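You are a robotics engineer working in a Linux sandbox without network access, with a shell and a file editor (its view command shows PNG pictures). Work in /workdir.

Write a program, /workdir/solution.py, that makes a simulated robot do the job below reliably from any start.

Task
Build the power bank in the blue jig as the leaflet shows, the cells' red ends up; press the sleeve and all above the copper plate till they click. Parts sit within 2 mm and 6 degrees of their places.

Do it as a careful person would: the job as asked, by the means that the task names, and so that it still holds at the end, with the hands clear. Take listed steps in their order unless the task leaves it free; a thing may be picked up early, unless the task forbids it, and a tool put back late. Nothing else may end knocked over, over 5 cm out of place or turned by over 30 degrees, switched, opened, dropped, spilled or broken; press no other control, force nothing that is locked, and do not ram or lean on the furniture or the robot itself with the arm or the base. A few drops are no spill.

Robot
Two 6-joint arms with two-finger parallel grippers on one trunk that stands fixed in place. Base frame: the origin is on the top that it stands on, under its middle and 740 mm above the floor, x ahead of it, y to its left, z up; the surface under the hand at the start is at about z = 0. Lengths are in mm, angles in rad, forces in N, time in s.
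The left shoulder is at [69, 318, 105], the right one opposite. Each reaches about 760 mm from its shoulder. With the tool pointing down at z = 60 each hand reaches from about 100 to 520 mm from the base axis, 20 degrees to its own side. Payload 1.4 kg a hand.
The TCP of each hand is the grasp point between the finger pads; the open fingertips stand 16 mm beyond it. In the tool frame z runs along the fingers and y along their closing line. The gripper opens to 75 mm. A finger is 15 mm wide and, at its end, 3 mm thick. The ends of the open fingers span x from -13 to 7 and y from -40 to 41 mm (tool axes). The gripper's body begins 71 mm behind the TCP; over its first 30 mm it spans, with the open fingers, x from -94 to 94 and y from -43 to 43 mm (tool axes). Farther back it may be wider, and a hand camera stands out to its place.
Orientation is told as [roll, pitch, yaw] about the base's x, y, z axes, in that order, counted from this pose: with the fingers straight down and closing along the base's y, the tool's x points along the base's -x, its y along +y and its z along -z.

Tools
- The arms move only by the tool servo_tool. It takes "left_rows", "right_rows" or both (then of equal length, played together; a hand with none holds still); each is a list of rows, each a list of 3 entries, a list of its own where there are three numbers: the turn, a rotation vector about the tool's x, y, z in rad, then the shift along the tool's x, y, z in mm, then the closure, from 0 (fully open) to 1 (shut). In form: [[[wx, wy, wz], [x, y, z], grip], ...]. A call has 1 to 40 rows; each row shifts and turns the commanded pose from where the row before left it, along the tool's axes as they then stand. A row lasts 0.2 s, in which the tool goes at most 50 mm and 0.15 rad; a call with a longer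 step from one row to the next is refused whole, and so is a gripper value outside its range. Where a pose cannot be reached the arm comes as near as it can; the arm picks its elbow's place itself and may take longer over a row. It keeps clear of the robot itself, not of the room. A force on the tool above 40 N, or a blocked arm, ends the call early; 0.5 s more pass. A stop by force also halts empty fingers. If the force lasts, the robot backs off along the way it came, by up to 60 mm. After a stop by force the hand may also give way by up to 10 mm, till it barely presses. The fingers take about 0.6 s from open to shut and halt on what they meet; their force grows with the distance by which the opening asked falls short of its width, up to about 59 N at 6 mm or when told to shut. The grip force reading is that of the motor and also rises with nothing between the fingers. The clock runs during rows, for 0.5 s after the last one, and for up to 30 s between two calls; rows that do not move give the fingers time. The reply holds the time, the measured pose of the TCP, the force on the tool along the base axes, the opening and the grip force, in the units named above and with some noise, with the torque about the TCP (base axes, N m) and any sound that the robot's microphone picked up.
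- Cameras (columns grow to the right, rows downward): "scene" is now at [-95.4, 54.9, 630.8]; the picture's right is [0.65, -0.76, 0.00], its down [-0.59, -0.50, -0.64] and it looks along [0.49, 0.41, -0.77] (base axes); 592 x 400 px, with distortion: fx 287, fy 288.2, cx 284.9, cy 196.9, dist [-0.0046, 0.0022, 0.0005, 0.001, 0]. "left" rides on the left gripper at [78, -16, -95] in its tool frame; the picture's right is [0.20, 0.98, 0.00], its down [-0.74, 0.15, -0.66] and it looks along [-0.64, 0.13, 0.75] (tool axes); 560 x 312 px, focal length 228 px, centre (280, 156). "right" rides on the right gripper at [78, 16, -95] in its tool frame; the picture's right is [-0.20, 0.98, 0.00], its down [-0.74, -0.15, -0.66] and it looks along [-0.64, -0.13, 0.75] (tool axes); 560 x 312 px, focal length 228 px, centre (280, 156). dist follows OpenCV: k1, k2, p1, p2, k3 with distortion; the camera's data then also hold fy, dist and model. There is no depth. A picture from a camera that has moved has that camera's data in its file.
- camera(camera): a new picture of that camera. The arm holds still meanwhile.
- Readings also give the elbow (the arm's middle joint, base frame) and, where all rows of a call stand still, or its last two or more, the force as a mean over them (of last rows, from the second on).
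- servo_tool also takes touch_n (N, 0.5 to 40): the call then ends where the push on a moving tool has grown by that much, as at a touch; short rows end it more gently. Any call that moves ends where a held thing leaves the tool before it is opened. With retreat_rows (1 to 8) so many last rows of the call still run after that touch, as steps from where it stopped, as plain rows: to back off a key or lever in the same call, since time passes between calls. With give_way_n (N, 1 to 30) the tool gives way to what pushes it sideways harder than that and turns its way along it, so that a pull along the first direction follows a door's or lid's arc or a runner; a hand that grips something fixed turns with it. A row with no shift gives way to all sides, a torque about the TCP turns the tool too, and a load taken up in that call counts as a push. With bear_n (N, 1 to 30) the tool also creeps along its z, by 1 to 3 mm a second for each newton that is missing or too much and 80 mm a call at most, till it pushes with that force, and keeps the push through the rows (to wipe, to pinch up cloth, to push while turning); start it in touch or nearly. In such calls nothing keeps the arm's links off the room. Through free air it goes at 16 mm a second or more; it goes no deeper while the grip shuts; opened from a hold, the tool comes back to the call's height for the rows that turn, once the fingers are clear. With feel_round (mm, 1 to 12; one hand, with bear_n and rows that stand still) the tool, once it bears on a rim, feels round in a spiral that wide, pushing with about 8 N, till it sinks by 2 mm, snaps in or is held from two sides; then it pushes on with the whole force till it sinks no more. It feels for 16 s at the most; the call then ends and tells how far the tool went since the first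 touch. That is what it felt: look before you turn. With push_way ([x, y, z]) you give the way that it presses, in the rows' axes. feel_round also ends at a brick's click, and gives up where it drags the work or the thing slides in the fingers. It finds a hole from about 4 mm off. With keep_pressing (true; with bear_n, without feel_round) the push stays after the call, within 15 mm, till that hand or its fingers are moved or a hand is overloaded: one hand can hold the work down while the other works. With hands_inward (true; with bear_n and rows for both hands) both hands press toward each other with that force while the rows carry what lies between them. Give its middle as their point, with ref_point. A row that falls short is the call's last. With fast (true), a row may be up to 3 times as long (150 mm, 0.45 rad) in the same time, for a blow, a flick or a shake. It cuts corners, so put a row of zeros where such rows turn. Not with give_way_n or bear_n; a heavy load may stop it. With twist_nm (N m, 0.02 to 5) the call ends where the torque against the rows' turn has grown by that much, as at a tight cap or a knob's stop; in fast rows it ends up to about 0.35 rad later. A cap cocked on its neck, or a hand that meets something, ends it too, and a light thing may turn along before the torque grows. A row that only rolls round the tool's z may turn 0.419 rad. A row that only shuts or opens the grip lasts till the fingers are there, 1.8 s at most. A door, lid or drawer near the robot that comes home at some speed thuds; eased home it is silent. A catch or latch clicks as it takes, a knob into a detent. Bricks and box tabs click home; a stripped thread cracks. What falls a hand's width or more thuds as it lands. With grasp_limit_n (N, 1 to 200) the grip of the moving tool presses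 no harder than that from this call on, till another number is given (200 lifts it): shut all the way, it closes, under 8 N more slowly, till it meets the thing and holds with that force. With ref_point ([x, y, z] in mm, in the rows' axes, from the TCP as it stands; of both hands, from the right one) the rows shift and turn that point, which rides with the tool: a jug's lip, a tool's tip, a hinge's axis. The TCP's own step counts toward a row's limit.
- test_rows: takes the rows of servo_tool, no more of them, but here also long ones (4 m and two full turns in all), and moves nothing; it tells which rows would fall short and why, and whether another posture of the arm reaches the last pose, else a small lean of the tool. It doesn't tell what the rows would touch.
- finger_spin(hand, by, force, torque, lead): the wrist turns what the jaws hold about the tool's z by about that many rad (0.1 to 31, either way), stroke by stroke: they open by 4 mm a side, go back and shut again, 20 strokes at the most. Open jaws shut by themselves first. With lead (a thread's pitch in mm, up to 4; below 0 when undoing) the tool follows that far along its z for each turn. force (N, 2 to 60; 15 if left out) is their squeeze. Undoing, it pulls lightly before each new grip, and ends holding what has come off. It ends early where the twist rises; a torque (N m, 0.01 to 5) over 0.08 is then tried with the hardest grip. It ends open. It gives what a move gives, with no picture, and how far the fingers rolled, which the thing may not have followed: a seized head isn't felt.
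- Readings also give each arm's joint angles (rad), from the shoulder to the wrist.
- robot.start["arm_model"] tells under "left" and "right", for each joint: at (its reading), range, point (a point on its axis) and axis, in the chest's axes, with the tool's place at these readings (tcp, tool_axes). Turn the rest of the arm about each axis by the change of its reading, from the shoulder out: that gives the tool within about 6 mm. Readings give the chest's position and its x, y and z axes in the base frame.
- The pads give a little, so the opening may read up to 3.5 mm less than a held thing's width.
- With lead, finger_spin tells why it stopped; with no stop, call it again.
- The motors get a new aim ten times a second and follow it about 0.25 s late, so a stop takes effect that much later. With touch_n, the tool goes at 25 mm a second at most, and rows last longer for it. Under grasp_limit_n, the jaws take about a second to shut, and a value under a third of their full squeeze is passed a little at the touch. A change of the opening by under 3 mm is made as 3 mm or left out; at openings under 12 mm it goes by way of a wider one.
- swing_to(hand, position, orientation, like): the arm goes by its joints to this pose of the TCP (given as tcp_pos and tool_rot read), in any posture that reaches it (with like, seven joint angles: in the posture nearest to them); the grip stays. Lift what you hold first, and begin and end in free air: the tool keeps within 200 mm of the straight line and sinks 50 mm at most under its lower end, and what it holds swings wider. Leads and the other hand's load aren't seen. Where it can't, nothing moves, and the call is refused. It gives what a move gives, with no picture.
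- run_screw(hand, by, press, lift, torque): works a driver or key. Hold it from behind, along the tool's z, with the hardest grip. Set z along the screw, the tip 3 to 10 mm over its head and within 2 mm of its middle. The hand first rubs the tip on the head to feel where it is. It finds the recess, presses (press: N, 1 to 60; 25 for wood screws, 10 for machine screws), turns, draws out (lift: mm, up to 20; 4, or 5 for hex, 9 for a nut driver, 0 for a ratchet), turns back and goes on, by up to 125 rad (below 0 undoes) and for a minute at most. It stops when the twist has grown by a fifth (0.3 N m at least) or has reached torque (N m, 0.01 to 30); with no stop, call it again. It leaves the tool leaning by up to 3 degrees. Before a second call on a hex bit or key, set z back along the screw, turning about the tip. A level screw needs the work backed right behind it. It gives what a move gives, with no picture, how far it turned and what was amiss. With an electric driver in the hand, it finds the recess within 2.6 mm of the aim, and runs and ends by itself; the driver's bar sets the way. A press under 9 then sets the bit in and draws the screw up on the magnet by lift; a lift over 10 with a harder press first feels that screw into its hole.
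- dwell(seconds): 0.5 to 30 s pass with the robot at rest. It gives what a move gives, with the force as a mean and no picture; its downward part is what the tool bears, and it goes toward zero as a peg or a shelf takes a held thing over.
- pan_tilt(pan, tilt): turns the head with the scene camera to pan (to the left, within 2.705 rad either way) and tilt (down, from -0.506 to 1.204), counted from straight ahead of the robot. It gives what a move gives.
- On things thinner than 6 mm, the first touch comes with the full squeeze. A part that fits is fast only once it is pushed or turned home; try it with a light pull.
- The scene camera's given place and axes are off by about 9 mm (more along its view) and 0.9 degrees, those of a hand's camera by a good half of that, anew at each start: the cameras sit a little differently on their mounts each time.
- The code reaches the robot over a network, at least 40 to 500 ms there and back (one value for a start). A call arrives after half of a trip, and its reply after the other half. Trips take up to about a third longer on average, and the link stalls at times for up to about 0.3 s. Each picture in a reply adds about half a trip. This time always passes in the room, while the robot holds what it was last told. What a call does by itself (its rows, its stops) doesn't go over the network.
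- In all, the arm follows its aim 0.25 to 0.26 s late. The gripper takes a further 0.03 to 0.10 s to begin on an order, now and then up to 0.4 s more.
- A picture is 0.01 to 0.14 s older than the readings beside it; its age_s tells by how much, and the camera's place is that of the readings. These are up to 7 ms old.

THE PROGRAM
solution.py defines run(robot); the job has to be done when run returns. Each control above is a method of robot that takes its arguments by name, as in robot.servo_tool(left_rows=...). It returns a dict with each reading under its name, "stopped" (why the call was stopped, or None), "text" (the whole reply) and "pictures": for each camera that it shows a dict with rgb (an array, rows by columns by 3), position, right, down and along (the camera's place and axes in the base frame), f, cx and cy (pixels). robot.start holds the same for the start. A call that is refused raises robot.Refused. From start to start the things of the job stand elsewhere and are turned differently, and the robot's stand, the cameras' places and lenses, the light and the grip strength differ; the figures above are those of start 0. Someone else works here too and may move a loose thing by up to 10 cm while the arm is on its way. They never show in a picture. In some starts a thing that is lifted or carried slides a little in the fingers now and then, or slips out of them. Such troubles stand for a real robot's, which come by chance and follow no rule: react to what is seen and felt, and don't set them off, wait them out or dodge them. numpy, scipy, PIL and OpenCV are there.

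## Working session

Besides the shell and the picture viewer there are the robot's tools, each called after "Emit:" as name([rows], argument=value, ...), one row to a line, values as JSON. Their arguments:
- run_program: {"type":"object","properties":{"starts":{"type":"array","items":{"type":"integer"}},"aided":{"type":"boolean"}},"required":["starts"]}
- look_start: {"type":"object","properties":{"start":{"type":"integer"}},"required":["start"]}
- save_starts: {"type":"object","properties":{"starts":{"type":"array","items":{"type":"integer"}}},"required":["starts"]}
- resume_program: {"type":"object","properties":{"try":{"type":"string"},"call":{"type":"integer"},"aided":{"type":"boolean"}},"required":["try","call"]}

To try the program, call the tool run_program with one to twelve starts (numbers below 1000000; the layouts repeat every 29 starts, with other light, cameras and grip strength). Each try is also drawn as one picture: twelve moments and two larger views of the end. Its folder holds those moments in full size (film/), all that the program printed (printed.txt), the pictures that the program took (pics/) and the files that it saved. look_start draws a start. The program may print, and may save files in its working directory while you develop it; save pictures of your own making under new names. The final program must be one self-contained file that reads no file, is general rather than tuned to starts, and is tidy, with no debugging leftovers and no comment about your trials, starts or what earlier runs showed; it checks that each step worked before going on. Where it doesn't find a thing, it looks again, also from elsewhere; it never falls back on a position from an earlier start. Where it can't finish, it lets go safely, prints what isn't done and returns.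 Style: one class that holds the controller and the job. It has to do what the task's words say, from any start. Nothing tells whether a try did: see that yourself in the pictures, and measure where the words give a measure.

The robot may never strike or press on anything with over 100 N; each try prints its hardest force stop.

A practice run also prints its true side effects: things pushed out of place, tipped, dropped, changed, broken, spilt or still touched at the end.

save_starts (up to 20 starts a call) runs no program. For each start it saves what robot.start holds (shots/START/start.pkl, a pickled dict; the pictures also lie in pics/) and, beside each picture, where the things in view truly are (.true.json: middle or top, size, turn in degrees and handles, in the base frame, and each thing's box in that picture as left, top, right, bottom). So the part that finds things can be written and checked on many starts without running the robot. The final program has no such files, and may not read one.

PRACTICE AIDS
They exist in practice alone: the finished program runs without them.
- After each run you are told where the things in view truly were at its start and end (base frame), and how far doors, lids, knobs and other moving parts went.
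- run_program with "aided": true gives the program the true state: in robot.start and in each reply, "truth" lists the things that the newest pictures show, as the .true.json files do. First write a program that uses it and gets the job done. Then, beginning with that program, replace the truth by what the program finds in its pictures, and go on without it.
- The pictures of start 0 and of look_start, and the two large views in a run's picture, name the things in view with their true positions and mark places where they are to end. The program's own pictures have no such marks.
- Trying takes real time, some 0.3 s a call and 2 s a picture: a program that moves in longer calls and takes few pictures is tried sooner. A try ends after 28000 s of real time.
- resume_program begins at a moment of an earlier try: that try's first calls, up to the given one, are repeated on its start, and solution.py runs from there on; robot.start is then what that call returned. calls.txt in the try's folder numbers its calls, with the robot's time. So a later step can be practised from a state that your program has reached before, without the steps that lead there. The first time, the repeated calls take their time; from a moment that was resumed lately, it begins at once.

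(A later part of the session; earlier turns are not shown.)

```bash
cd /workdir && ls && ls src dev tools 2>/dev/null; wc -l src/*.py; ls runs | tail -20
```

```text
dev
pics
runs
shots
solution.py
src
start0
tools
view
dev:
ba11.pkl
base0.py
e1.py
e2.py
eba11.pkl
eba11b.pkl
exp_motion.py
mask_left.png
mask_right.png
mixin.py
sfm11.pkl
sfm12.pkl
sfm16.pkl
vis.py

src:
00_head.py
05_shapes.py
08_class.py
10_arms.py
20_vision.py
30_motion.py
40_survey.py
45_plan.py
50_hands.py
60_job.py
90_run.py

tools:
armfit.py
ba2.py
build.py
calls.py
cmd.py
crop.py
eba.py
eba0.py
fingerfit.py
fingermask.py
gt.py
jerr.py
kin0.py
mont.py
ortho.py
orthoshots.py
plans.py
rep.py
rep4.sh
rep5.sh
replay.py
segs.py
sfm.py
sh.py
tones.py
truths.py
walls.py
z.py
  107 src/00_head.py
  119 src/05_shapes.py
   21 src/08_class.py
  157 src/10_arms.py
  368 src/20_vision.py
  203 src/30_motion.py
  416 src/40_survey.py
  115 src/45_plan.py
  134 src/50_hands.py
   33 src/60_job.py
    3 src/90_run.py
 1676 total
007_start11
007_start12
007_start16
008_start11
009_start11
009_start41
010_start40
011_start35
011_start47
011_start48
011_start54
012_start29
012_start31
012_start48
012_start54
013_start29
013_start31
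014_start31
015_start31
016_start31
```

```bash
cd /workdir && cat src/00_head.py src/05_shapes.py src/08_class.py src/10_arms.py
```

```text
"""Builds the power bank in the blue jig, as its leaflet shows.

The arms' readings are some degrees off, so the program first calibrates each arm on
pictures of the jig. From then on it finds every part by fitting a model of its edges
to the hand camera's picture, and guides part and seat together by the same means.
Lengths are in mm, angles in rad, poses are 4 x 4 matrices in the base frame.
"""
import itertools
from types import SimpleNamespace as Record

import cv2
import numpy as np
from scipy.spatial.transform import Rotation

X, Y, Z = np.eye(3)
DOWN = np.diag([-1.0, 1.0, -1.0])
SIDE = {"left": -1, "right": 1}
JOINT_LOW = np.array([-2.583, -1.535, 0.035, -1.535, 0.035, -2.059])
JOINT_HIGH = np.array([3.019, 2.059, 3.054, 1.535, 3.106, 2.059])
LINKS = np.array([[20, 0, 0], [0, 0, 264], [-60, 0, 245], [0, 0, 74], [0, 0, 0], [44, 0, 166.35]])
# An arm's errors: six joint offsets, four joints' sag under the hand, the whole arm's shift,
# the camera's turn and the camera's shift.
ERRORS = 19
ERROR_MEAN = np.r_[np.zeros(6), np.radians([0.12, 0, 0.5, 0.5]), np.zeros(9)]
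ERROR_SPREAD = np.r_[np.radians([1.5, 1.5, 1.5, 3, 2.5, 2.5, 0.1, 0.1, 0.15, 0.25]), 13, 10, 8,
                     np.radians([0.5] * 3), 5, 5, 5]
JOINT_PLAY = np.radians([0.11, 0.08, 0.08, 0.1, 0.1, 0.1])
PARK = np.array([0, -0.45, 1.05, 1.3, 1.57, 0])
CRUISE = 80  # above every loose thing
FRICTION = np.radians(0.2)  # by which a joint trails its command


def turn(vector):
    return cv2.Rodrigues(np.asarray(vector, float))[0]


def turn_of(matrix):
    return Rotation.from_matrix(matrix[:3, :3]).as_rotvec()


def pose(place=(0, 0, 0), axes=np.eye(3)):
    matrix = np.eye(4)
    matrix[:3, :3], matrix[:3, 3] = axes, place
    return matrix


def flat(x, y, z=0.0, yaw=0.0):
    return pose((x, y, z), turn(Z * yaw))


def raised(matrix, height):
    return pose(Z * height) @ matrix


def inverse(matrix):
    return pose(-matrix[:3, :3].T @ matrix[:3, 3], matrix[:3, :3].T)


def carry(matrix, points):
    return np.asarray(points) @ matrix[:3, :3].T + matrix[:3, 3]


def nudge(matrix, twist):
    """Turns a pose about its own origin by twist[:3] and shifts it by twist[3:]."""
    return pose(matrix[:3, 3] + twist[3:], turn(twist[:3]) @ matrix[:3, :3])


def gap(first, second):
    """The twist that nudges the first pose onto the second."""
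    return np.r_[turn_of(second[:3, :3] @ first[:3, :3].T), second[:3, 3] - first[:3, 3]]


def yaw_of(matrix):
    return np.arctan2(matrix[1, 0], matrix[0, 0])


def wrap(angle, period=2 * np.pi):
    return (angle + period / 2) % period - period / 2


def norm(vectors):
    return np.sqrt(np.einsum("...i,...i", vectors, vectors, dtype=float))


def unit(vectors):
    return vectors / (norm(vectors)[..., None] + 1e-12)


def spread(tilt, yaw, across, height):
    """Covariance of a twist, from standard deviations in degrees and mm."""
    return np.diag(np.r_[np.radians([tilt, tilt, yaw]), across, across, height] ** 2)


def block(colour, length, width, low, high, x=0.0, y=0.0, corner=0.0, kind="solid"):
    """One layer of a shape: a rounded rectangle that is solid, a hole or only a mark."""
    return Record(colour=colour, length=length, width=width, low=low, high=high, x=x, y=y,
                  corner=corner, kind=kind)


def disc(colour, diameter, low, high, x=0.0, y=0.0, kind="solid"):
    return block(colour, diameter, diameter, low, high, x, y, diameter / 2, kind)


def mirrored(x, y):
    return sorted({(a * x, b * y) for a in (-1, 1) for b in (-1, 1)})


# Colours as ranges of log(red / green), log(blue / green) and log brightness against the table.
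COLOURS = {
    "blue": ((-0.75, -0.13), (0.10, 0.60), (-1.5, 0.7)),
    "print": ((-0.60, -0.06), (0.04, 0.45), (-1.5, 0.7)),
    "orange": ((0.42, 1.30), (-1.30, -0.33), (-1.5, 0.6)),
    "copper": ((0.31, 1.00), (-0.90, -0.28), (-1.2, 0.6)),
    "green": ((-1.80, -0.22), (-0.65, -0.08), (-1.6, 0.5)),
    "red": ((0.45, 1.80), (-0.25, 0.25), (-2.2, 0.5)),
    "cyan": ((-1.20, -0.20), (-0.02, 0.30), (-0.6, 1.0)),
    "glass": ((-1.10, 0.15), (-0.15, 0.40), (-3.0, 0.1)),
    "black": ((-0.15, 0.22), (-0.22, 0.20), (-3.0, -0.55)),
    "grey": ((-0.05, 0.07), (-0.07, 0.08), (-1.4, 0.6)),
    "white": ((-0.08, 0.15), (-0.18, 0.08), (0.25, 1.5)),
    "steel": ((-0.12, 0.20), (-0.22, 0.12), (-0.8, 1.5)),
    "yellow": ((-0.05, 0.35), (-1.20, -0.25), (-0.6, 1.5)),
    "slate": ((-0.12, 0.10), (-0.12, 0.15), (-2.0, -0.1)),
    "wood": ((0.10, 0.32), (-0.48, -0.18), (-1.0, 0.6)),
    "paper": ((0.0, 0.14), (-0.18, 0.0), (0.15, 1.5)),
    "glint": ((-0.30, 0.20), (-0.60, 0.25), (0.22, 3.0)),
    "finger": ((-0.20, 0.35), (-0.30, 0.20), (-3.0, -0.40)),
}
# The least tint, the sum of the first two, of colours that differ from the mat by little else.
TINTS = {"grey": -0.035, "paper": -0.05, "white": -0.075, "glint": -0.085}
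COLOUR_TABLE = np.array([ranges + ((TINTS.get(name, -9), 9),) for name, ranges in COLOURS.items()], np.float32)
NEUTRAL = ("black", "grey", "white", "glint")
GRID = 4  # cells of a height map to the mm
SPACING = 1.6  # between the samples of an edge
SURE = 0.5  # the proof that settles a thing
LEAFLET_LEAN = 0.52
BLEED = 0.25  # pixels by which blur may swell or shrink an outline
EDGE = 0.07  # the contrast at which an edge counts by half

# A finger's sections from the tip up: z, front x, back x, inner and outer y from the pad's plane.
FINGER = np.array([[16, 7, -4.9, 0, 2.8], [-10.5, 6.9, -28.2, 0.7, 7.6], [-42, 7, -57.3, 3, 20.6],
                   [-60, 7.5, -90, 3.5, 24], [-71, 8, -94, 3.5, 24]])
TIP = np.array([1.0, 0, 16])  # midway between the fingertips
# Balls that cover the rest of the hand: centre in the tool frame and radius.
PALM = np.array([(x, y, -88, 20) for x in (-74, -42, -10) for y in (-42, -14, 14, 42)]
                + [(78, -14, -95, 19), (78, 14, -95, 19), (40, 0, -110, 22), (0, 0, -120, 25),
                   (-44, 0, -125, 40), (-44, 0, -166, 42)])

# Each shape stands on z = 0 with its length along x.
SHAPES = {
    "jig": [block("blue", 134.5, 78.0, 0, 10.5, corner=5.0)]
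    + [block("blue", 16.0, 4.4, 10.5, 13.5, x, y) for x, y in mirrored(47.1, 31.2)]
    + [block("blue", 4.4, 16.0, 10.5, 13.5, x, y) for x, y in mirrored(53.1, 25.1)]
    + [disc("steel", 5.4, 11.7, 11.7, x, y, "mark") for x, y in mirrored(62.2, 33.2)],
    "bottom cap": [block("orange", 100, 56, 0, 6.0, corner=3.8),
                   block("orange", 90.0, 46.0, 1.8, 6.0, kind="hole")]
    + [block("orange", 2.2, 47.0, 6.0, 10.2, x, y) for x, y in mirrored(46.1, 0)]
    + [block("orange", 28.0, 2.2, 6.0, 10.2, x, y) for x, y in mirrored(31.0, 24.1)],
    "spring plate": [block("white", 89.0, 45.0, 0, 1.0, corner=2)]
    + [disc("steel", 11.0, 1.5, 1.5, x, y, "mark") for x, y in mirrored(10.8, 10.8) + mirrored(32.4, 10.8)],
    "cell frame": [block("black", 89.0, 45.3, 0, 38.0, corner=1.3)]
    + [disc("black", 19.1, 0, 38.0, x, y, "hole") for x, y in mirrored(10.8, 10.8) + mirrored(32.4, 10.8)]
    + [disc("black", 4.8, 38.0, 73, x, y) for x, y in mirrored(21.6, 0)],
    "cell": [disc("green", 17.8, 0, 65), disc("red", 13.7, 65, 65, kind="mark"),
             disc("steel", 8.0, 65, 65, kind="mark")],
    "sleeve": [block("grey", 100, 56, 0, 62.0, corner=3.9), block("grey", 94.4, 50.4, 62.0, 65.0),
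               block("grey", 90.5, 46.5, 0, 65.0, kind="hole")],
    "copper plate": [block("copper", 88.7, 44.7, 0, 1.3, corner=1), block("black", 24.0, 19.9, 1.3, 7.0)]
    + [disc("copper", 5.5, 0, 1.3, x, y, "hole") for x, y in mirrored(21.6, 0)]
    + [disc("steel", 6.9, 1.3, 1.3, x, y, "mark") for x, y in mirrored(32.4, 10.8)]
    + [block("black", 5.4, 20.0, 1.3, 7.0, x, y) for x, y in mirrored(37.8, 0)]
    + [block("black", 2.3, 20.0, 1.3, 9.0, x, y) for x, y in mirrored(42.0, 0)]
    + [block("black", 8.0, 2.3, 1.3, 9.0, x, y) for x, y in mirrored(32.1, 21.5)],
    "board": [block("print", 80, 40, 0, 1.6, corner=2)]
    + [block("steel", size + wall, size + wall, 1.6, 4.0, x, y, kind=kind)
       for size, x, y in ((21.3, -25.1, 0), (14.3, 5.1, 8.1), (11.3, 11.1, -10.0))
       for wall, kind in ((1.7, "solid"), (0, "hole"))]
    + [block("steel", 5.3, 12.8, 1.6, 10.0, 30.7, y) for y in (-8.0, 8.0)],
    "top cap": [block("orange", 100, 56, 0, 25.0, corner=3.8),
                disc("orange", 22.0, 23, 25.0, -25.1, 0, "hole"),
                disc("orange", 14.9, 23, 25.0, 5.1, 8.2, "hole"),
                disc("orange", 11.9, 23, 25.0, 11.1, -9.9, "hole"),
                block("orange", 8.1, 31.2, 23, 25.0, 30.8, 0, kind="hole")],
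    "port cover": [block("black", 13.0, 35.0, 5.5, 8.0, corner=3.0), block("black", 7.4, 30.4, 0, 5.5)],
    "indicator": [disc("black", 20.0, 0, 12.0), disc("cyan", 15.6, 12.0, 12.0, kind="mark"),
                  disc("glass", 11.2, 12.0, 12.0, kind="mark")],
    "torch": [disc("steel", 13.0, 0, 12.0), disc("yellow", 7.0, 12.0, 12.0, kind="mark")],
    "button": [disc("red", 10.0, 0, 14.0)],
    "rack": [block("wood", 180.0, 88.0, 0, 20.0)]
    + [disc("wood", 20.1, 2, 20.0, x, y, "hole") for x, y in mirrored(23.0, 23.0) + mirrored(69.0, 23.0)],
    "tray": [block("wood", 180.0, 220.0, 0, 8.0)],
    "foot": [block("slate", 70.0, 200.0, 0, 3.0, corner=6.0)]
    + [disc("slate", 6.2, 0, 3.0, x, y, "hole") for x, y in mirrored(20, 50) + mirrored(20, 90)],
    "post": [disc("finger", 84, 0, 400)],
}



def kind_of(turns, level, cues, width, tip, on, seat, entry, click=False):
    """What the job needs to know of a part.

    turns: in how many ways round it fits (0: any); level: the height at which it is kept;
    cues: colour, height and size of the patches that give it away;
    width: across which it is held; tip: the fingertips' height on it;
    on, seat: the part that guides it and its place on that; entry: how deep it is guided."""
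    return Record(turns=turns, level=level, cues=cues, width=width, tip=tip, on=on, seat=seat,
                  entry=entry, click=click)


# The parts in the order of the leaflet.
PARTS = {
    "bottom cap": kind_of(2, 0, [("orange", 4, 75)], 56, 1.5, "jig", (0, 0, 10.5), 3.0),
    "spring plate": kind_of(2, 16, [("white", 1, 62)], 45, -1.5, "bottom cap", (0, 0, 2.0), 8.2),
    "cell frame": kind_of(2, 0, [("black", 25, 80)], 45.3, 20, "bottom cap", (0, 0, 3.2), 7.0),
    "cell": kind_of(0, 0, [("red", 65, 9), ("green", 32, 30)], 18.3, 53, "cell frame", (0, 0, 3.8), 34.2),
    "sleeve": kind_of(2, 0, [("grey", 35, 85)], 56, 40, "bottom cap", (0, 0, 6.0), 4.2, True),
    "copper plate": kind_of(2, 16, [("copper", 1, 50)], 44.7, -1.5, "cell frame", (0, 0, 68.8), 4.5),
    "board": kind_of(1, 16, [("blue", 2, 45)], 40, -1.5, "copper plate", (0, 0, 7.0), 2.0, True),
    "button": kind_of(0, 0, [("red", 7, 12)], 10, 5, "board", (11.1, -10, 1.6), 2.4, True),
    "torch": kind_of(0, 0, [("glint", 12, 10)], 13, 4.5, "board", (5.1, 8.1, 1.6), 2.4, True),
    "indicator": kind_of(0, 0, [("cyan", 12, 9), ("black", 7, 18)], 20, 4.5, "board", (-25.1, 0, 1.6), 2.4, True),
    "top cap": kind_of(1, 0, [("orange", 18, 80)], 56, 9, "sleeve", (0, 0, 62.0), 3.6, True),
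    "port cover": kind_of(2, 16, [("black", 7, 22)], 13, 4.0, "top cap", (30.8, 0, 19.5), 5.5, True),
}
HOLES = [(x, y, 0) for x in (-32.4, -10.8, 10.8, 32.4) for y in (10.8, -10.8)]  # of the cell frame
BEARERS = ("jig", "bottom cap", "rack", "tray", "foot")  # on which small parts may lie
class PowerBank:
    """The controller of both arms and the job that they do."""

    def __init__(self, robot):
        self.robot = robot
        self.chance = np.random.default_rng(0)
        self.models = {name: self.model_of(layers) for name, layers in SHAPES.items()}
        self.skin = self.finger_points()
        self.arms = {name: Record(name=name, base=np.array([60.0, -300 * side, 0]), errors=ERROR_MEAN.copy(),
                                  slot=ERRORS * (side > 0), sag=np.zeros(6), slack=np.zeros(6),
                                  grip=0.0, held=None, last=None, studied=False)
                     for name, side in SIDE.items()}
        self.casts, self.views, self.sightings, self.things, self.walls = {}, [], [], [], []
        self.count, self.jig, self.doubt = 0, None, np.diag(np.tile(ERROR_SPREAD, 2) ** 2)
        self.busy, self.table, self.interest = None, np.zeros((0, 3)), np.zeros(0)
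        self.stack, self.failures = [], []
        self.read(robot.start)
        for name, arm in self.arms.items():
            arm.goal, arm.trust = arm.joints, 1.0
            arm.mount = inverse(arm.told) @ self.view_of(name, robot.start["pictures"][name]).told

    # ------------------------------------------------------------------ arms

    @staticmethod
    def chain(arm, joints):
        """Where an arm's joints are, their axes, and the pose of its tool."""
        side = SIDE[arm.name]
        place, axes, points, ways = np.array([60.0, -300 * side, 105]), np.eye(3), [], []
        for angle, axis, link in zip(joints - (0, 0, 0, 0, np.pi / 2, 0),
                                     (side * Z, Y, Y, Y, side * X, side * Z), LINKS):
            points.append(place)
            ways.append(axes @ axis)
            axes = axes @ turn(axis * angle)
            place = place + axes @ link
        return np.array(points), np.array(ways), pose(place, axes)

    @staticmethod
    def joints_for(arm, tool):
        """The joint angles that put an ideal arm's tool at a pose; None if it is too far."""
        side = SIDE[arm.name]
        wrist = tool[:3, 3] - tool[:3, :3] @ LINKS[5] - (60, -300 * side, 105)
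        heading = np.arctan2(wrist[1], wrist[0])
        axes = turn(-Z * heading) @ tool[:3, :3]
        pitch = np.arctan2(axes[0, 2], axes[2, 2]) % (2 * np.pi)
        out, up = norm(wrist[:2]) - 20 - 74 * np.sin(pitch), wrist[2] - 74 * np.cos(pitch)
        upper, fore = norm(LINKS[1:3])
        cosine = (out ** 2 + up ** 2 - upper ** 2 - fore ** 2) / (2 * upper * fore)
        if abs(cosine) > 1:
            return None
        bend = np.arccos(cosine)
        shoulder = np.arctan2(out, up) - np.arctan2(fore * np.sin(bend), upper + fore * cosine)
        elbow = bend + np.arctan2(60, 245)
        return np.array([side * heading, shoulder, elbow, pitch - shoulder - elbow,
                         np.pi / 2 - side * np.arcsin(axes[1, 2]), side * np.arctan2(axes[1, 0], axes[1, 1])])

    def loads(self, arm, joints):
        """The levers, in dm, with which the hand's weight pulls on the second to fifth joint."""
        points, ways, tool = self.chain(arm, joints)
        return (np.cross(carry(tool, (-19, 0, -100)) - points, -Z) * ways).sum(1)[1:5] / 100

    def errors_at(self, arm, joints):
        return arm.errors[:6] + np.r_[0, arm.errors[6:10] * self.loads(arm, joints), 0]

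    def true_chain(self, arm, joints):
        """The joints' places and axes and the tool's pose as they truly are at these readings."""
        points, ways, tool = self.chain(arm, joints + self.errors_at(arm, joints))
        return points + arm.errors[10:13], ways, pose(arm.errors[10:13]) @ tool

    def tool_at(self, arm, joints):
        return self.true_chain(arm, joints)[2]

    def reach(self, arm, tool, margin=0.05):
        """The readings at which the tool truly has this pose; None beyond the joints' range."""
        true = self.joints_for(arm, pose(-arm.errors[10:13]) @ tool)
        if true is None or (true < JOINT_LOW).any() or (true > JOINT_HIGH).any():
            return None
        joints = true - self.errors_at(arm, true - arm.errors[:6])
        return joints if min((joints - JOINT_LOW).min(), (JOINT_HIGH - joints).min()) > margin else None

    @staticmethod
    def mount_of(arm):
        return nudge(arm.mount, arm.errors[13:])

    def place_view(self, view):
        """Gives a hand camera's view its pose by what is now known of the arm's errors."""
        arm = self.arms[view.camera]
        view.tool = self.tool_at(arm, view.joints)
        view.pose = view.tool @ self.mount_of(arm)

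    def levers(self, arm, joints, origin):
        """The twist about an origin that each of the arm's errors gives to what its camera sees."""
        points, ways, tool = self.true_chain(arm, joints)
        by_joint = np.c_[ways, np.cross(ways, origin - points)]
        axes, eye = tool[:3, :3].T, carry(tool, self.mount_of(arm)[:3, 3])
        return np.vstack([by_joint, by_joint[1:5] * self.loads(arm, joints)[:, None], np.eye(6)[3:],
                          np.c_[axes, np.cross(axes, origin - eye)], np.c_[np.zeros((3, 3)), axes]]).T

    def play_in(self, arm, joints, origin):
        """The covariance of what no calibration explains, as a twist about an origin."""
        levers = self.levers(arm, joints, origin)[:, :6] * JOINT_PLAY
        return levers @ levers.T + spread(0.1, 0.1, 0.3, 0.3)

    def doubt_in(self, view, thing):
        """The covariance of the twist from where a view should show a thing to where it does."""
        arm, origin = self.arms[view.camera], thing.pose[:3, 3]
        slopes, columns = self.levers(arm, view.joints, origin), arm.slot + np.arange(ERRORS)
        if thing.slot:
            slopes, columns = np.c_[slopes, -np.eye(6)[:, 2:]], np.r_[columns, thing.slot + np.arange(4)]
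        own = spread(thing.wobble, 0.3, 0.3, 0.1) if thing.slot or thing.free < 1 else spread(thing.wobble, 5 + 4 * thing.wobble, 10 if thing.built else 2.5, thing.loft)
        return slopes @ self.doubt[np.ix_(columns, columns)] @ slopes.T + self.play_in(arm, view.joints, origin) + own

    def note(self, view, thing, found):
        """Keeps a fit of a thing at rest, or with None of the fingers, for the calibration."""
        doubt = np.linalg.inv(found.weight + np.linalg.inv(spread(30, 100, 100, 100)))
        doubt += spread(max(thing.wobble, 0.2), 0.2, 0.2, 0.2) if thing else spread(0.3, 0.3, 0.3, 0.5)
        if not view.seen:
            self.sightings.append(Record(arm=self.arms[view.camera], joints=view.joints, seen=view.seen))
        view.seen.append(Record(thing=thing, local=inverse(view.pose) @ found.pose, weight=np.linalg.inv(doubt),
                                trust=1.0))

    def equations(self, sighting):
        """One picture's share of the normal equations, with the arm's play in it taken out."""
        arm = sighting.arm
        tool = self.tool_at(arm, sighting.joints)
        camera, levers = tool @ self.mount_of(arm), self.levers(arm, sighting.joints, tool[:3, 3])
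        count = len(sighting.seen)
        slopes, misses = np.zeros((count, 6, 6 + ERRORS + 4 * count)), np.zeros((count, 6))
        columns = list(arm.slot + np.arange(ERRORS))
        for index, seen in enumerate(sighting.seen):
            place, shift = camera @ seen.local, np.eye(6)
            shift[3:, :3] = np.cross(place[:3, 3] - tool[:3, 3], np.eye(3))
            if seen.thing:
                slopes[index, :, :6 + ERRORS] = np.c_[shift, shift @ levers]
                slopes[index, 2:, 6 + ERRORS + 4 * index:][:, :4] = -np.eye(4)
            else:
                slopes[index, :, ERRORS:6 + ERRORS] = shift @ levers[:, -6:]
            misses[index] = gap(place, seen.thing.pose if seen.thing else tool)
            columns += list((seen.thing.slot if seen.thing else 0) + np.arange(4))
        weights = np.array([seen.weight for seen in sighting.seen])
        weighed = slopes.transpose(0, 2, 1) @ weights * np.array([seen.trust for seen in sighting.seen])[:, None, None]
        normal, pull = (weighed @ slopes).sum(0), (weighed @ misses[..., None]).sum(0)[:, 0]
        play = np.linalg.inv(normal[:6, :6] + np.linalg.inv(self.play_in(arm, sighting.joints, tool[:3, 3])))
        for seen, rest, weight in zip(sighting.seen, misses - slopes[..., :6] @ play @ pull[:6], weights):
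            seen.misfit = rest @ weight @ rest
        return (np.array(columns), normal[6:, 6:] - normal[6:, :6] @ play @ normal[:6, 6:],
                pull[6:] - normal[6:, :6] @ play @ pull[:6])

    def calibrate(self, rounds=2):
        """Finds the arms' errors and the things' places that best explain all sightings."""
        for sighting in self.sightings:
            sighting.seen[:] = [seen for seen in sighting.seen if not seen.thing or seen.thing.proof >= 0]
        self.sightings = [sighting for sighting in self.sightings if sighting.seen]
        all_seen = [seen for sighting in self.sightings for seen in sighting.seen]
        things = list({seen.thing.number: seen.thing for seen in all_seen if seen.thing}.values())
        for thing in self.things:
            thing.slot = None
        for index, thing in enumerate(things):
            thing.slot = 2 * ERRORS + 4 * index
        prior = np.r_[ERROR_SPREAD, ERROR_SPREAD, np.ravel([(thing.free / 100, thing.free, thing.free, thing.loft) for thing in things])] ** -2.0
        back = inverse(self.jig.pose)
        for number in range(rounds):
            normal = np.diag(prior)
            pull = prior * np.r_[np.ravel([ERROR_MEAN - arm.errors for arm in self.arms.values()]),
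                                 np.ravel([(0, 0, 0, thing.level - thing.pose[2, 3]) for thing in things])]
            for columns, own_normal, own_pull in map(self.equations, self.sightings):
                np.add.at(normal, np.ix_(columns, columns), own_normal)
                np.add.at(pull, columns, own_pull)
            self.doubt = np.linalg.inv(normal)
            step = self.doubt @ pull
            for arm in self.arms.values():
                arm.errors = arm.errors + step[arm.slot:][:ERRORS]
            for thing in things:
                thing.pose = nudge(thing.pose, np.r_[0, 0, step[thing.slot:][:4]])
            for seen in all_seen if number else []:
                seen.trust = 1 / (1 + seen.misfit / 15)
        for thing in self.stack[1:]:
            thing.pose = self.jig.pose @ back @ thing.pose
```

```bash
cd /workdir && cat src/20_vision.py
```

```text
    # ------------------------------------------------------------------ models

    @staticmethod
    def rim_of(layer):
        """The corners of a layer's outline, counter-clockwise."""
        radius = min(layer.corner, layer.length / 2, layer.width / 2)
        half = np.array([layer.length, layer.width]) / 2 - radius
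        steps = int(np.clip(radius * 2, 4, 12)) if radius else 0
        points = []
        for quarter, signs in enumerate(((1, 1), (-1, 1), (-1, -1), (1, -1))):
            angles = (quarter + np.linspace(0, 1, steps + 1)) * np.pi / 2
            points += list(half * signs + radius * np.c_[np.cos(angles), np.sin(angles)])
        points = np.array(points) + (layer.x, layer.y)
        return points[norm(points - np.roll(points, 1, 0)) > 1e-6]

    def model_of(self, layers):
        """A shape's height map, for sight lines and clearances, and samples of its edges."""
        half = np.max([[abs(k.x) + k.length / 2, abs(k.y) + k.width / 2] for k in layers], 0) + 1
        heights = np.full(np.ceil(half[::-1] * 2 * GRID).astype(int), -1.0, np.float32)
        paints, rims, posts = np.full(heights.shape, 99, np.uint8), [], []
        for index, layer in enumerate(layers):
            points = self.rim_of(layer)
            polygon, colour = [np.int32(((points + half) * GRID - 0.5) * 16)], list(COLOURS).index(layer.colour)
            level = layer.high if layer.kind != "hole" else layer.low or -1
            if layer.kind != "mark" and level > heights[int((layer.y + half[1]) * GRID), int((layer.x + half[0]) * GRID)] or layer.kind == "hole":
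                cv2.fillPoly(heights, polygon, level, shift=4)
            cv2.fillPoly(paints, polygon, 99 if layer.kind == "hole" and layer.length < 60 or level < 0 else colour, shift=4)
            sides = np.roll(points, -1, 0) - points
            normals = unit(sides[:, ::-1] * (1, -1)) * (-1 if layer.kind == "hole" else 1)
            along = np.r_[0, np.cumsum(norm(sides))]
            count = int(max(12, along[-1] / SPACING))
            marks = (np.arange(count) + 0.5) * along[-1] / count
            side = np.searchsorted(along, marks) - 1
            places = points[side] + unit(sides[side]) * (marks - along[side])[:, None]
            outline = layer.kind != "hole" and (index == 0 or layer.colour != layers[0].colour)
            outline = outline and layer.colour not in ("steel", "wood")
            tags = [layer.low, layer.high, colour, outline, index]
            rims.append(np.c_[places, normals[side], np.tile(tags, (count, 1))])
            if layer.kind == "solid" and layer.high - layer.low > 3:
                posts.append(np.c_[points, normals, np.tile(tags, (len(points), 1)),
                                   np.roll(normals, 1, 0)])
        top, spots = max(k.high for k in layers), []
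        for colour in np.setdiff1d(paints, 99):
            cells = np.argwhere(cv2.erode(np.uint8(paints == colour), np.ones((11, 11))))
            cells = cells[self.chance.permutation(len(cells))[:len(cells) // 400 + 16]]
            spots.append(np.c_[(cells[:, ::-1] + 0.5) / GRID - half, heights[tuple(cells.T)], np.full(len(cells), colour)])
        return Record(half=half, top=top, heights=heights, inner=cv2.erode(heights, np.ones((4, 4))),
                      rims=np.vstack(rims), posts=np.vstack(posts or [np.zeros((0, 11))]),
                      spots=np.vstack(spots), radius=norm(half - 1), fair=0.2 + 0.9 / norm(half - 1), boxes=self.boxes_of(layers), skin=self.skin_of(layers[0], top))

    def skin_of(self, layer, top):
        """Points on the hull of a shape, for its clearance while it is carried."""
        corners = self.rim_of(layer)
        sides = zip(corners, np.roll(corners, -1, 0))
        rim = np.vstack([np.linspace(a, b, int(norm(b - a) / 8) + 1, endpoint=False) for a, b in sides])
        rim = rim[::2] if layer.length < 30 else rim
        return np.vstack([np.c_[rim, np.full(len(rim), z)] for z in np.linspace(layer.low, top, int(top / 25) + 2)])

    @staticmethod
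    def height_at(model, heights, points):
        cells = ((points[..., :2] + model.half) * GRID).astype(int)
        return heights[np.clip(cells[..., 1], 0, heights.shape[0] - 1),
                       np.clip(cells[..., 0], 0, heights.shape[1] - 1)]

    def hides(self, name, place, eye, points):
        """Which of the points the shape hides from the eye."""
        model, back = self.models[name], inverse(place)
        start = carry(back, points)
        ray = unit(carry(back, eye) - start) + 1e-9
        limits = (np.array([np.r_[-model.half, 0], np.r_[model.half, model.top]])[:, None] - start) / ray
        near = np.maximum(limits.min(0).max(1), 1.0)
        far = np.minimum(limits.max(0).min(1), norm(eye - points))
        hidden = far > near
        if hidden.any():
            near, far = near[hidden, None], far[hidden, None]
            steps = near + (far - near) * np.linspace(0, 1, int((far - near).max() / 1.2) + 2)
            path = start[hidden, None] + steps[..., None] * ray[hidden, None]
            below = path[..., 2] < self.height_at(model, model.inner, path) - 0.2
            hidden[hidden] = (below & (path[..., 2] > 0.2)).any(1)
        return hidden

    @staticmethod
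    def finger_corners(opening):
        """The corners of both fingers' sections: front inner, front outer, back outer, back inner."""
        corners = FINGER[:, [[1, 3, 0], [1, 4, 0], [2, 4, 0], [2, 3, 0]]] + Y * opening / 2
        return np.array([corners, corners * (1, -1, 1)])

    def finger_edges(self, opening):
        """Edge rows of the open fingers' outline, in the tool frame."""
        rows = []
        for corners in self.finger_corners(opening):
            line = corners[[2, 1, 0, 0, 0, 1, 2], [1, 1, 1, 0, 3, 3, 3]]
            for first, second, count in zip(line, line[1:], (10, 14, 3, 6, 14, 8)):
                points = first + (np.arange(count)[:, None] + 0.5) / count * (second - first)
                tags = np.r_[unit(second - first), corners[1].mean(0) - (first + second) / 2,
                             list(COLOURS).index("finger"), 1, 0]
                rows.append(np.c_[points, np.tile(tags, (count, 1))])
        return np.vstack(rows)

    def edges_of(self, name, place, view):
        """Rows of point, tangent, way into the shape, colour, outline flag, layer for its edges."""
        rows = self.finger_edges(view.opening) if name == "fingers" else self.own_edges(name, place, view)
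        rows[:, :9] = (rows[:, :9].reshape(-1, 3) @ place[:3, :3].T).reshape(-1, 9)
        rows[:, :3] += place[:3, 3]
        return rows

    def own_edges(self, name, place, view):
        model, eye = self.models[name], carry(inverse(place), view.pose[:3, 3])
        scale = view.f / norm(eye - Z * model.top / 2)
        rims = model.rims[::int(max(1, 2.2 / (SPACING * scale)))]
        normal = np.c_[rims[:, 2:4], np.zeros(len(rims))]
        tangent, tags = np.cross(Z, normal), rims[:, 6:9]
        low, high = np.c_[rims[:, :2], rims[:, 4]], np.c_[rims[:, :2], rims[:, 5]]
        facing = (unit(eye - high) * normal).sum(1)
        wall = facing * (rims[:, 5] - rims[:, 4]) * scale
        above, under = eye[2] > rims[:, 5], (eye[2] < 0) & (rims[:, 4] == 0)
        upper = np.c_[high, tangent, np.where(above[:, None], -normal, -Z), tags]
        upper[(wall > 0) & above, 10] = 0
        lower = np.c_[low, tangent, np.where(wall[:, None] > 0, Z, -normal), tags]
        lower[(wall > 0) & under, 10] = 0
        rows = [upper[np.where(above, (wall <= 0) | (wall > 2.2), wall > 0)], lower[(wall > 0) | under]]
        posts = model.posts
        sight = unit(eye[:2] - posts[:, :2])
        after, before = (sight * posts[:, 2:4]).sum(1), (sight * posts[:, 9:11]).sum(1)
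        for post in posts[after * before < 0]:
            count = int(max(2, (post[5] - post[4]) * min(1 / SPACING, scale / 2.5)))
            inward = np.r_[-post[2:4] - post[9:11], 0]
            inward -= unit(np.r_[eye[:2] - post[:2], 0]) * (inward[:2] @ unit(eye[:2] - post[:2]))
            levels = post[4] + (post[5] - post[4]) * (np.arange(count) + 0.5) / count
            rows.append(np.c_[np.tile(post[:2], (count, 1)), levels,
                              np.tile(np.r_[Z, inward, post[6:9]], (count, 1))])
        return np.vstack(rows)

    # ------------------------------------------------------------------ pictures

    def view_of(self, camera, picture):
        rgb, f = np.asarray(picture["rgb"]), picture["f"]
        centre = np.array([picture["cx"], picture["cy"]]) - 0.5
        if "dist" in picture:
            lens = np.array([[f, 0, centre[0]], [0, picture["fy"], centre[1]], [0, 0, 1]])
            even = np.array([[f, 0, centre[0]], [0, f, centre[1]], [0, 0, 1]])
            rgb = cv2.undistort(rgb, lens, np.array(picture["dist"], float), None, even)
        image = cv2.GaussianBlur(rgb.astype(np.float32), (0, 0), 0.5)
        logs = np.log(cv2.GaussianBlur(image, (0, 0), 0.5) + 10)
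        tones = np.dstack([logs[..., 0] - logs[..., 1], logs[..., 2] - logs[..., 1], logs.mean(2)])
        sample = tones[::3, ::3].reshape(-1, 3)
        casts = self.casts.setdefault(camera, [])
        wood = np.array([0.16, -0.29, 4.75])
        for _ in range(4):
            near = sample[(norm(sample[:, :2] - wood[:2]) < 0.11) & (sample[:, 2] > 3.9)]
            wood = np.median(near, 0) if len(near) > 300 else wood
        casts.append(wood)
        tones -= np.median(casts, 0) - (0.16, -0.29, 0)
        tones = np.dstack([tones, cv2.GaussianBlur(tones[..., 0] + tones[..., 1], (0, 0), 1.0)])
        left, _, right = np.linalg.svd(np.c_[picture["right"], picture["down"], picture["along"]])
        told = pose(picture["position"], left @ right)
        return Record(camera=camera, image=image, tones=tones, f=f, centre=centre, told=told,
                      pose=told, free=np.ones(rgb.shape[:2], np.uint8), maps={}, seen=[], denied=[])

    def mask_fingers(self, view):
        view.free[:] = 1
        rail = np.array(list(itertools.product((-30, 12), (-62, 62), (-60, -70))))
        pieces = [corners[k:k + 2].reshape(-1, 3) for corners in self.finger_corners(view.opening)
                  for k in range(len(FINGER) - 2)]
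        for piece in pieces + [rail]:
            cv2.fillConvexPoly(view.free, cv2.convexHull(np.int32(
                np.rint(self.project(view, carry(view.tool, piece))))), 0)
        view.free = cv2.erode(view.free, np.ones((7, 7)))

    @staticmethod
    def project(view, points):
        local = (points - view.pose[:3, 3]) @ view.pose[:3, :3]
        return view.centre + view.f * local[..., :2] / np.maximum(local[..., 2:], 5)

    @staticmethod
    def unproject(view, pixel, height):
        ray = view.pose[:3, :3] @ np.r_[(np.asarray(pixel) - view.centre) / view.f, 1]
        return view.pose[:3, 3] + ray * (height - view.pose[2, 3]) / min(ray[2], -0.02)

    @staticmethod
    def lookup(image, pixels, *first):
        cells = np.rint(pixels).astype(int)
        return image[(*first, np.clip(cells[..., 1], 0, image.shape[len(first)] - 1),
                      np.clip(cells[..., 0], 0, image.shape[len(first) + 1] - 1))]

    @staticmethod
    def likeness(tones, colour):
        """How well tones match a colour (a name or an array of indices), from 0 to 1."""
        ranges = COLOUR_TABLE[list(COLOURS).index(colour) if isinstance(colour, str) else colour]
        like = 1
        for index, soft in enumerate((0.08, 0.08, 0.25, 0.05)):
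            tone, low, high = tones[..., index], ranges[..., index, 0], ranges[..., index, 1]
            like = np.minimum(like, 1 - np.maximum(low - tone, tone - high) / soft)
        return np.maximum(like, 0)

    def colour_map(self, view, colour):
        if colour not in view.maps:
            tones = view.tones
            if colour == "glint":
                light = np.uint8(np.clip(tones[::2, ::2, 2] * 80 + 128, 0, 255))
                round_about = cv2.resize(cv2.medianBlur(light, 21), view.free.shape[::-1]) / 80 - 1.6
                tones = tones - round_about[..., None] * (0, 0, 1, 0)
            view.maps[colour] = np.float32(self.likeness(tones, colour))
        return view.maps[colour]

    @staticmethod
    def edge_maps(view):
        """Edge strength in eight directions, widened by a pixel."""
        if "edges" not in view.maps:
            across, down = (cv2.Sobel(view.image, -1, *order) / 8 for order in ((1, 0), (0, 1)))
            light, maps = view.image.mean(2) + 30, []
            for angle in np.arange(8) * np.pi / 8:
                normal = norm(across * np.cos(angle) + down * np.sin(angle))
                tangent = norm(down * np.cos(angle) - across * np.sin(angle))
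                strength = np.float32(np.maximum(normal - tangent, 0) / light) ** 2
                strength = cv2.dilate(strength / (strength + EDGE ** 2), np.ones((3, 3)))
                maps.append(cv2.GaussianBlur(strength, (0, 0), 0.7))
            view.maps["edges"] = np.array(maps)
        return view.maps["edges"]

    def before(self, view, parts, place, others, reach):
        """Those of the other shapes that may hide some of a group from a view."""
        def ball(name, where):
            model = self.models[name]
            return carry(where, Z * model.top / 2) - view.pose[:3, 3], np.hypot(model.radius, model.top / 2)

        def hiding(ray, radius, target, size):
            along = np.clip(ray @ target / (target @ target), 0, 1)
            return norm(ray - along * target) < radius + along * (size + reach)

        targets = [ball(name, place @ offset) for name, offset in parts]
        return [other for other in others if any(hiding(*ball(*other), *target) for target in targets)]

    def seen_edges(self, view, parts, place, others=()):
        """The edge samples of a rigid group that the view shows, with their pixels and normals."""
        placed = [(name, place @ offset) for name, offset in parts]
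        rows = np.vstack([self.edges_of(name, where, view) for name, where in placed])
        total = len(rows)
        for name, where in placed + list(others):
            if name in self.models:
                rows = rows[~self.hides(name, where, view.pose[:3, 3], rows[:, :3])]
                total = len(rows) if any(where is own for _, own in placed) else total
        pixels = self.project(view, rows[:, :3])
        along = self.project(view, rows[:, :3] + 0.1 * rows[:, 3:6]) - pixels
        normals = unit(along[:, ::-1] * (1, -1))
        inward = ((self.project(view, rows[:, :3] + 0.1 * rows[:, 6:9]) - pixels) * normals).sum(1)
        normals[inward > 0] *= -1
        shown = ((pixels > 2) & (pixels < np.array(view.free.shape[::-1]) - 3)).all(1)
        shown &= self.lookup(view.free, pixels) > 0
        return Record(rows=rows[shown], pixels=pixels[shown], normals=normals[shown],
                      share=shown.sum() / max(total, 1))

    def edge_offers(self, view, seen, reach):
        """Offsets along each sample's normal at which the picture has an edge, and their merit."""
        steps = np.arange(-reach - 2, reach + 2.1, 0.5)
        path = np.float32(seen.pixels[:, None] + steps[:, None] * seen.normals[:, None])
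        tangent = np.float32(seen.normals[:, None, ::-1] * (1, -1))
        profile = sum(cv2.remap(view.image, path + shift * tangent, None, cv2.INTER_LINEAR,
                                borderMode=cv2.BORDER_REPLICATE) for shift in (-1, 0, 1)) / 3
        slope = norm(profile[:, 2:] - profile[:, :-2])
        before, peak, after = slope[:, 2:-4], slope[:, 3:-3], slope[:, 4:-2]
        offsets = steps[4:-4] + 0.25 * (before - after) / np.minimum(before - 2 * peak + after, -1e-6)
        strength = (peak / (profile[:, 4:-4].mean(2) + 30)) ** 2
        tones = cv2.remap(view.tones, path, None, cv2.INTER_LINEAR, borderMode=cv2.BORDER_REPLICATE)
        like = self.likeness(tones, seen.rows[:, 9].astype(int)[:, None])
        inside = np.maximum(like[:, :-8], like[:, 1:-7])
        merit = strength / (strength + EDGE ** 2) * (0.1 + 0.9 * inside)
        merit *= np.where(seen.rows[:, 10:11] > 0, 1 - 0.6 * like[:, 8:], 0.7)
        return offsets, merit * ((peak > before) & (peak >= after))

    @staticmethod
    def slopes(view, seen, origin):
        """How far each sample moves along its normal, in pixels, for a twist about the origin."""
        local = (seen.rows[:, :3] - view.pose[:3, 3]) @ view.pose[:3, :3]
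        push = np.c_[seen.normals, -(seen.normals * local[:, :2]).sum(1) / local[:, 2]]
        push = (push * view.f / local[:, 2:]) @ view.pose[:3, :3].T
        return np.c_[np.cross(seen.rows[:, :3] - origin, push), push]

    def fit(self, view, parts, start, doubt, others=(), first=None, widths=(2.0, 1.0, 0.6)):
        """Fits a rigid group's edges to the view, from a pose with the covariance `doubt`."""
        place = start if first is None else first
        prior = np.diag(np.r_[np.zeros(6), BLEED ** -2])
        prior[:6, :6] = np.linalg.inv(doubt)
        found = Record(pose=place, doubt=doubt, weight=np.zeros((6, 6)), score=0.0, share=0.0, count=0)
        for width in widths:
            seen = self.seen_edges(view, parts, place, others)
            if len(seen.rows) < 6:
                return found
            offsets, merit = self.edge_offers(view, seen, np.ceil(2 * width + 1))
            slopes, shift = np.c_[self.slopes(view, seen, place[:3, 3]), seen.rows[:, 10]], np.zeros(7)
            noise = 0.35 ** 2 * max(1.0, len(slopes) / 30)
            for _ in range(4):
                pull = merit * np.exp(-0.5 * ((offsets - (slopes @ shift)[:, None]) / width) ** 2)
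                best = np.arange(len(pull)), pull.argmax(1)
                weight = slopes.T * pull[best] @ slopes / noise
                shift = np.linalg.solve(weight + prior, slopes.T @ (pull[best] * offsets[best]) / noise
                                        + prior[:, :6] @ gap(place, start))
            place = nudge(place, shift[:6])
        weight = weight[:6, :6] - np.outer(weight[6, :6], weight[6, :6]) / (weight[6, 6] + prior[6, 6])
        return Record(pose=place, doubt=np.linalg.inv(weight + prior[:6, :6]), weight=weight, share=seen.share,
                      score=pull[best].sum() / np.where(seen.rows[:, 10] > 0, 1, 0.7).sum(),
                      count=len(slopes), seen=seen, pull=pull[best], miss=offsets[best] - slopes @ shift)

    def search(self, view, parts, start, reach, swing, others=(), axes=np.eye(3)):
        """The best few poses, with their scores, within `reach` along two axes and `swing` round the third."""
        step = 2.4 * norm(start[:3, 3] - view.pose[:3, 3]) / view.f
        radius = max(self.models[name].radius if name in self.models else 50 for name, _ in parts)
        line = np.arange(-np.ceil(reach / step), np.ceil(reach / step) + 1) * step
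        shifts = np.array(list(itertools.product(line, line))) @ axes[:, :2].T
        count = int(np.ceil(swing * radius / (1.5 * step)))
        edges, found = self.edge_maps(view), []
        for angle in np.linspace(-swing, swing, 2 * count + 1):
            place = nudge(start, np.r_[axes[:, 2] * angle, 0, 0, 0])
            seen = self.seen_edges(view, parts, place, others)
            if len(seen.rows) < 6:
                continue
            some = np.unique(np.linspace(0, len(seen.rows) - 1, 130).astype(int))
            rows, normals = seen.rows[some], seen.normals[some]
            pixels = self.project(view, rows[:, :3] + shifts[:, None])
            way = np.rint(np.arctan2(normals[:, 1], normals[:, 0]) * 8 / np.pi).astype(int) % 8
            merit = self.lookup(edges, pixels, way)
            for index in np.unique(rows[:, 9]).astype(int):
                own, like = rows[:, 9] == index, self.colour_map(view, list(COLOURS)[index])
                inside, outside = (self.lookup(like, pixels[:, own] + k * normals[own]) for k in (-2.0, 2.5))
                merit[:, own] *= (0.1 + 0.9 * inside) * np.where(rows[own, 10] > 0, 1 - 0.6 * outside, 0.7)
            scores = np.where(self.lookup(view.free, pixels) > 0, merit, 0.2).mean(1)
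            found += [(scores[k], nudge(place, np.r_[0, 0, 0, shifts[k]])) for k in np.argsort(-scores)[:6]]
        best = []
        for score, place in sorted(found, key=lambda entry: -entry[0]):
            apart = (gap(place, other) * np.r_[[radius] * 3, 1, 1, 1] for _, other in best)
            if all(norm(twist) > 2.5 * step for twist in apart):
                best.append((score, place))
                if len(best) == 3:
                    break
        return best

    def fill(self, view, name, place, others=()):
        """How well the faces of a shape show their colours, from 0 to 1."""
        model, eye = self.models[name], carry(inverse(place), view.pose[:3, 3])
        scale = view.f / norm(eye)
        walls = model.rims[(model.rims[:, 8] == 0) & (model.rims[:, 6] != list(COLOURS).index("steel"))][::1 + int(model.radius / 20)]
        facing = (unit(eye - np.c_[walls[:, :2], walls[:, 5]])[:, :2] * walls[:, 2:4]).sum(1)
        walls = walls[(facing > 0.3) & (facing * (walls[:, 5] - walls[:, 4]) * scale > 4)]
        spots = np.vstack([np.c_[walls[:, :2], walls[:, 4:6] @ (1 - k, k), walls[:, 6]] for k in (0.4, 0.7)]
                          + [model.spots] * int(unit(eye - Z * model.top)[2] > 0.3))
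        points = carry(place, spots[:, :3])
        pixels = self.project(view, points)
        shown = (self.lookup(view.free, pixels) > 0) & ((pixels > 0) & (pixels < view.free.shape[::-1])).all(1)
        for other, where in [(name, place)] + list(others):
            shown[shown] = ~self.hides(other, where, view.pose[:3, 3], points[shown])
        colours = spots[shown, 3].astype(int)
        like = self.likeness(self.lookup(view.tones, pixels[shown]), colours)
        each = [like[colours == colour].mean() for colour in np.unique(colours) if (colours == colour).sum() > 5]
        return like.mean() * (0.4 + 0.6 * min(1.0, min(each) / 0.5)) if each else 0.8

    def grade(self, view, parts, found, others=()):
        """Gives a fit its quality, from its edges and from the colours of its first part."""
        found.fill = self.fill(view, parts[0][0], found.pose @ parts[0][1], others)
        found.quality = found.score * found.fill ** 1.5 * min(1.0, found.count / 15)
        return found

    def locate(self, view, parts, start, doubt, reach, swing, others=()):
        """Searches round a pose and fits the most promising places; gives the best fit."""
        others = self.before(view, parts, start, others, reach)
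        fits = [self.grade(view, parts, self.fit(view, parts, start, doubt, others, first), others)
                for _, first in self.search(view, parts, start, reach, swing, others) or [(0, start)]]
        return max(fits, key=lambda found: found.quality)
```

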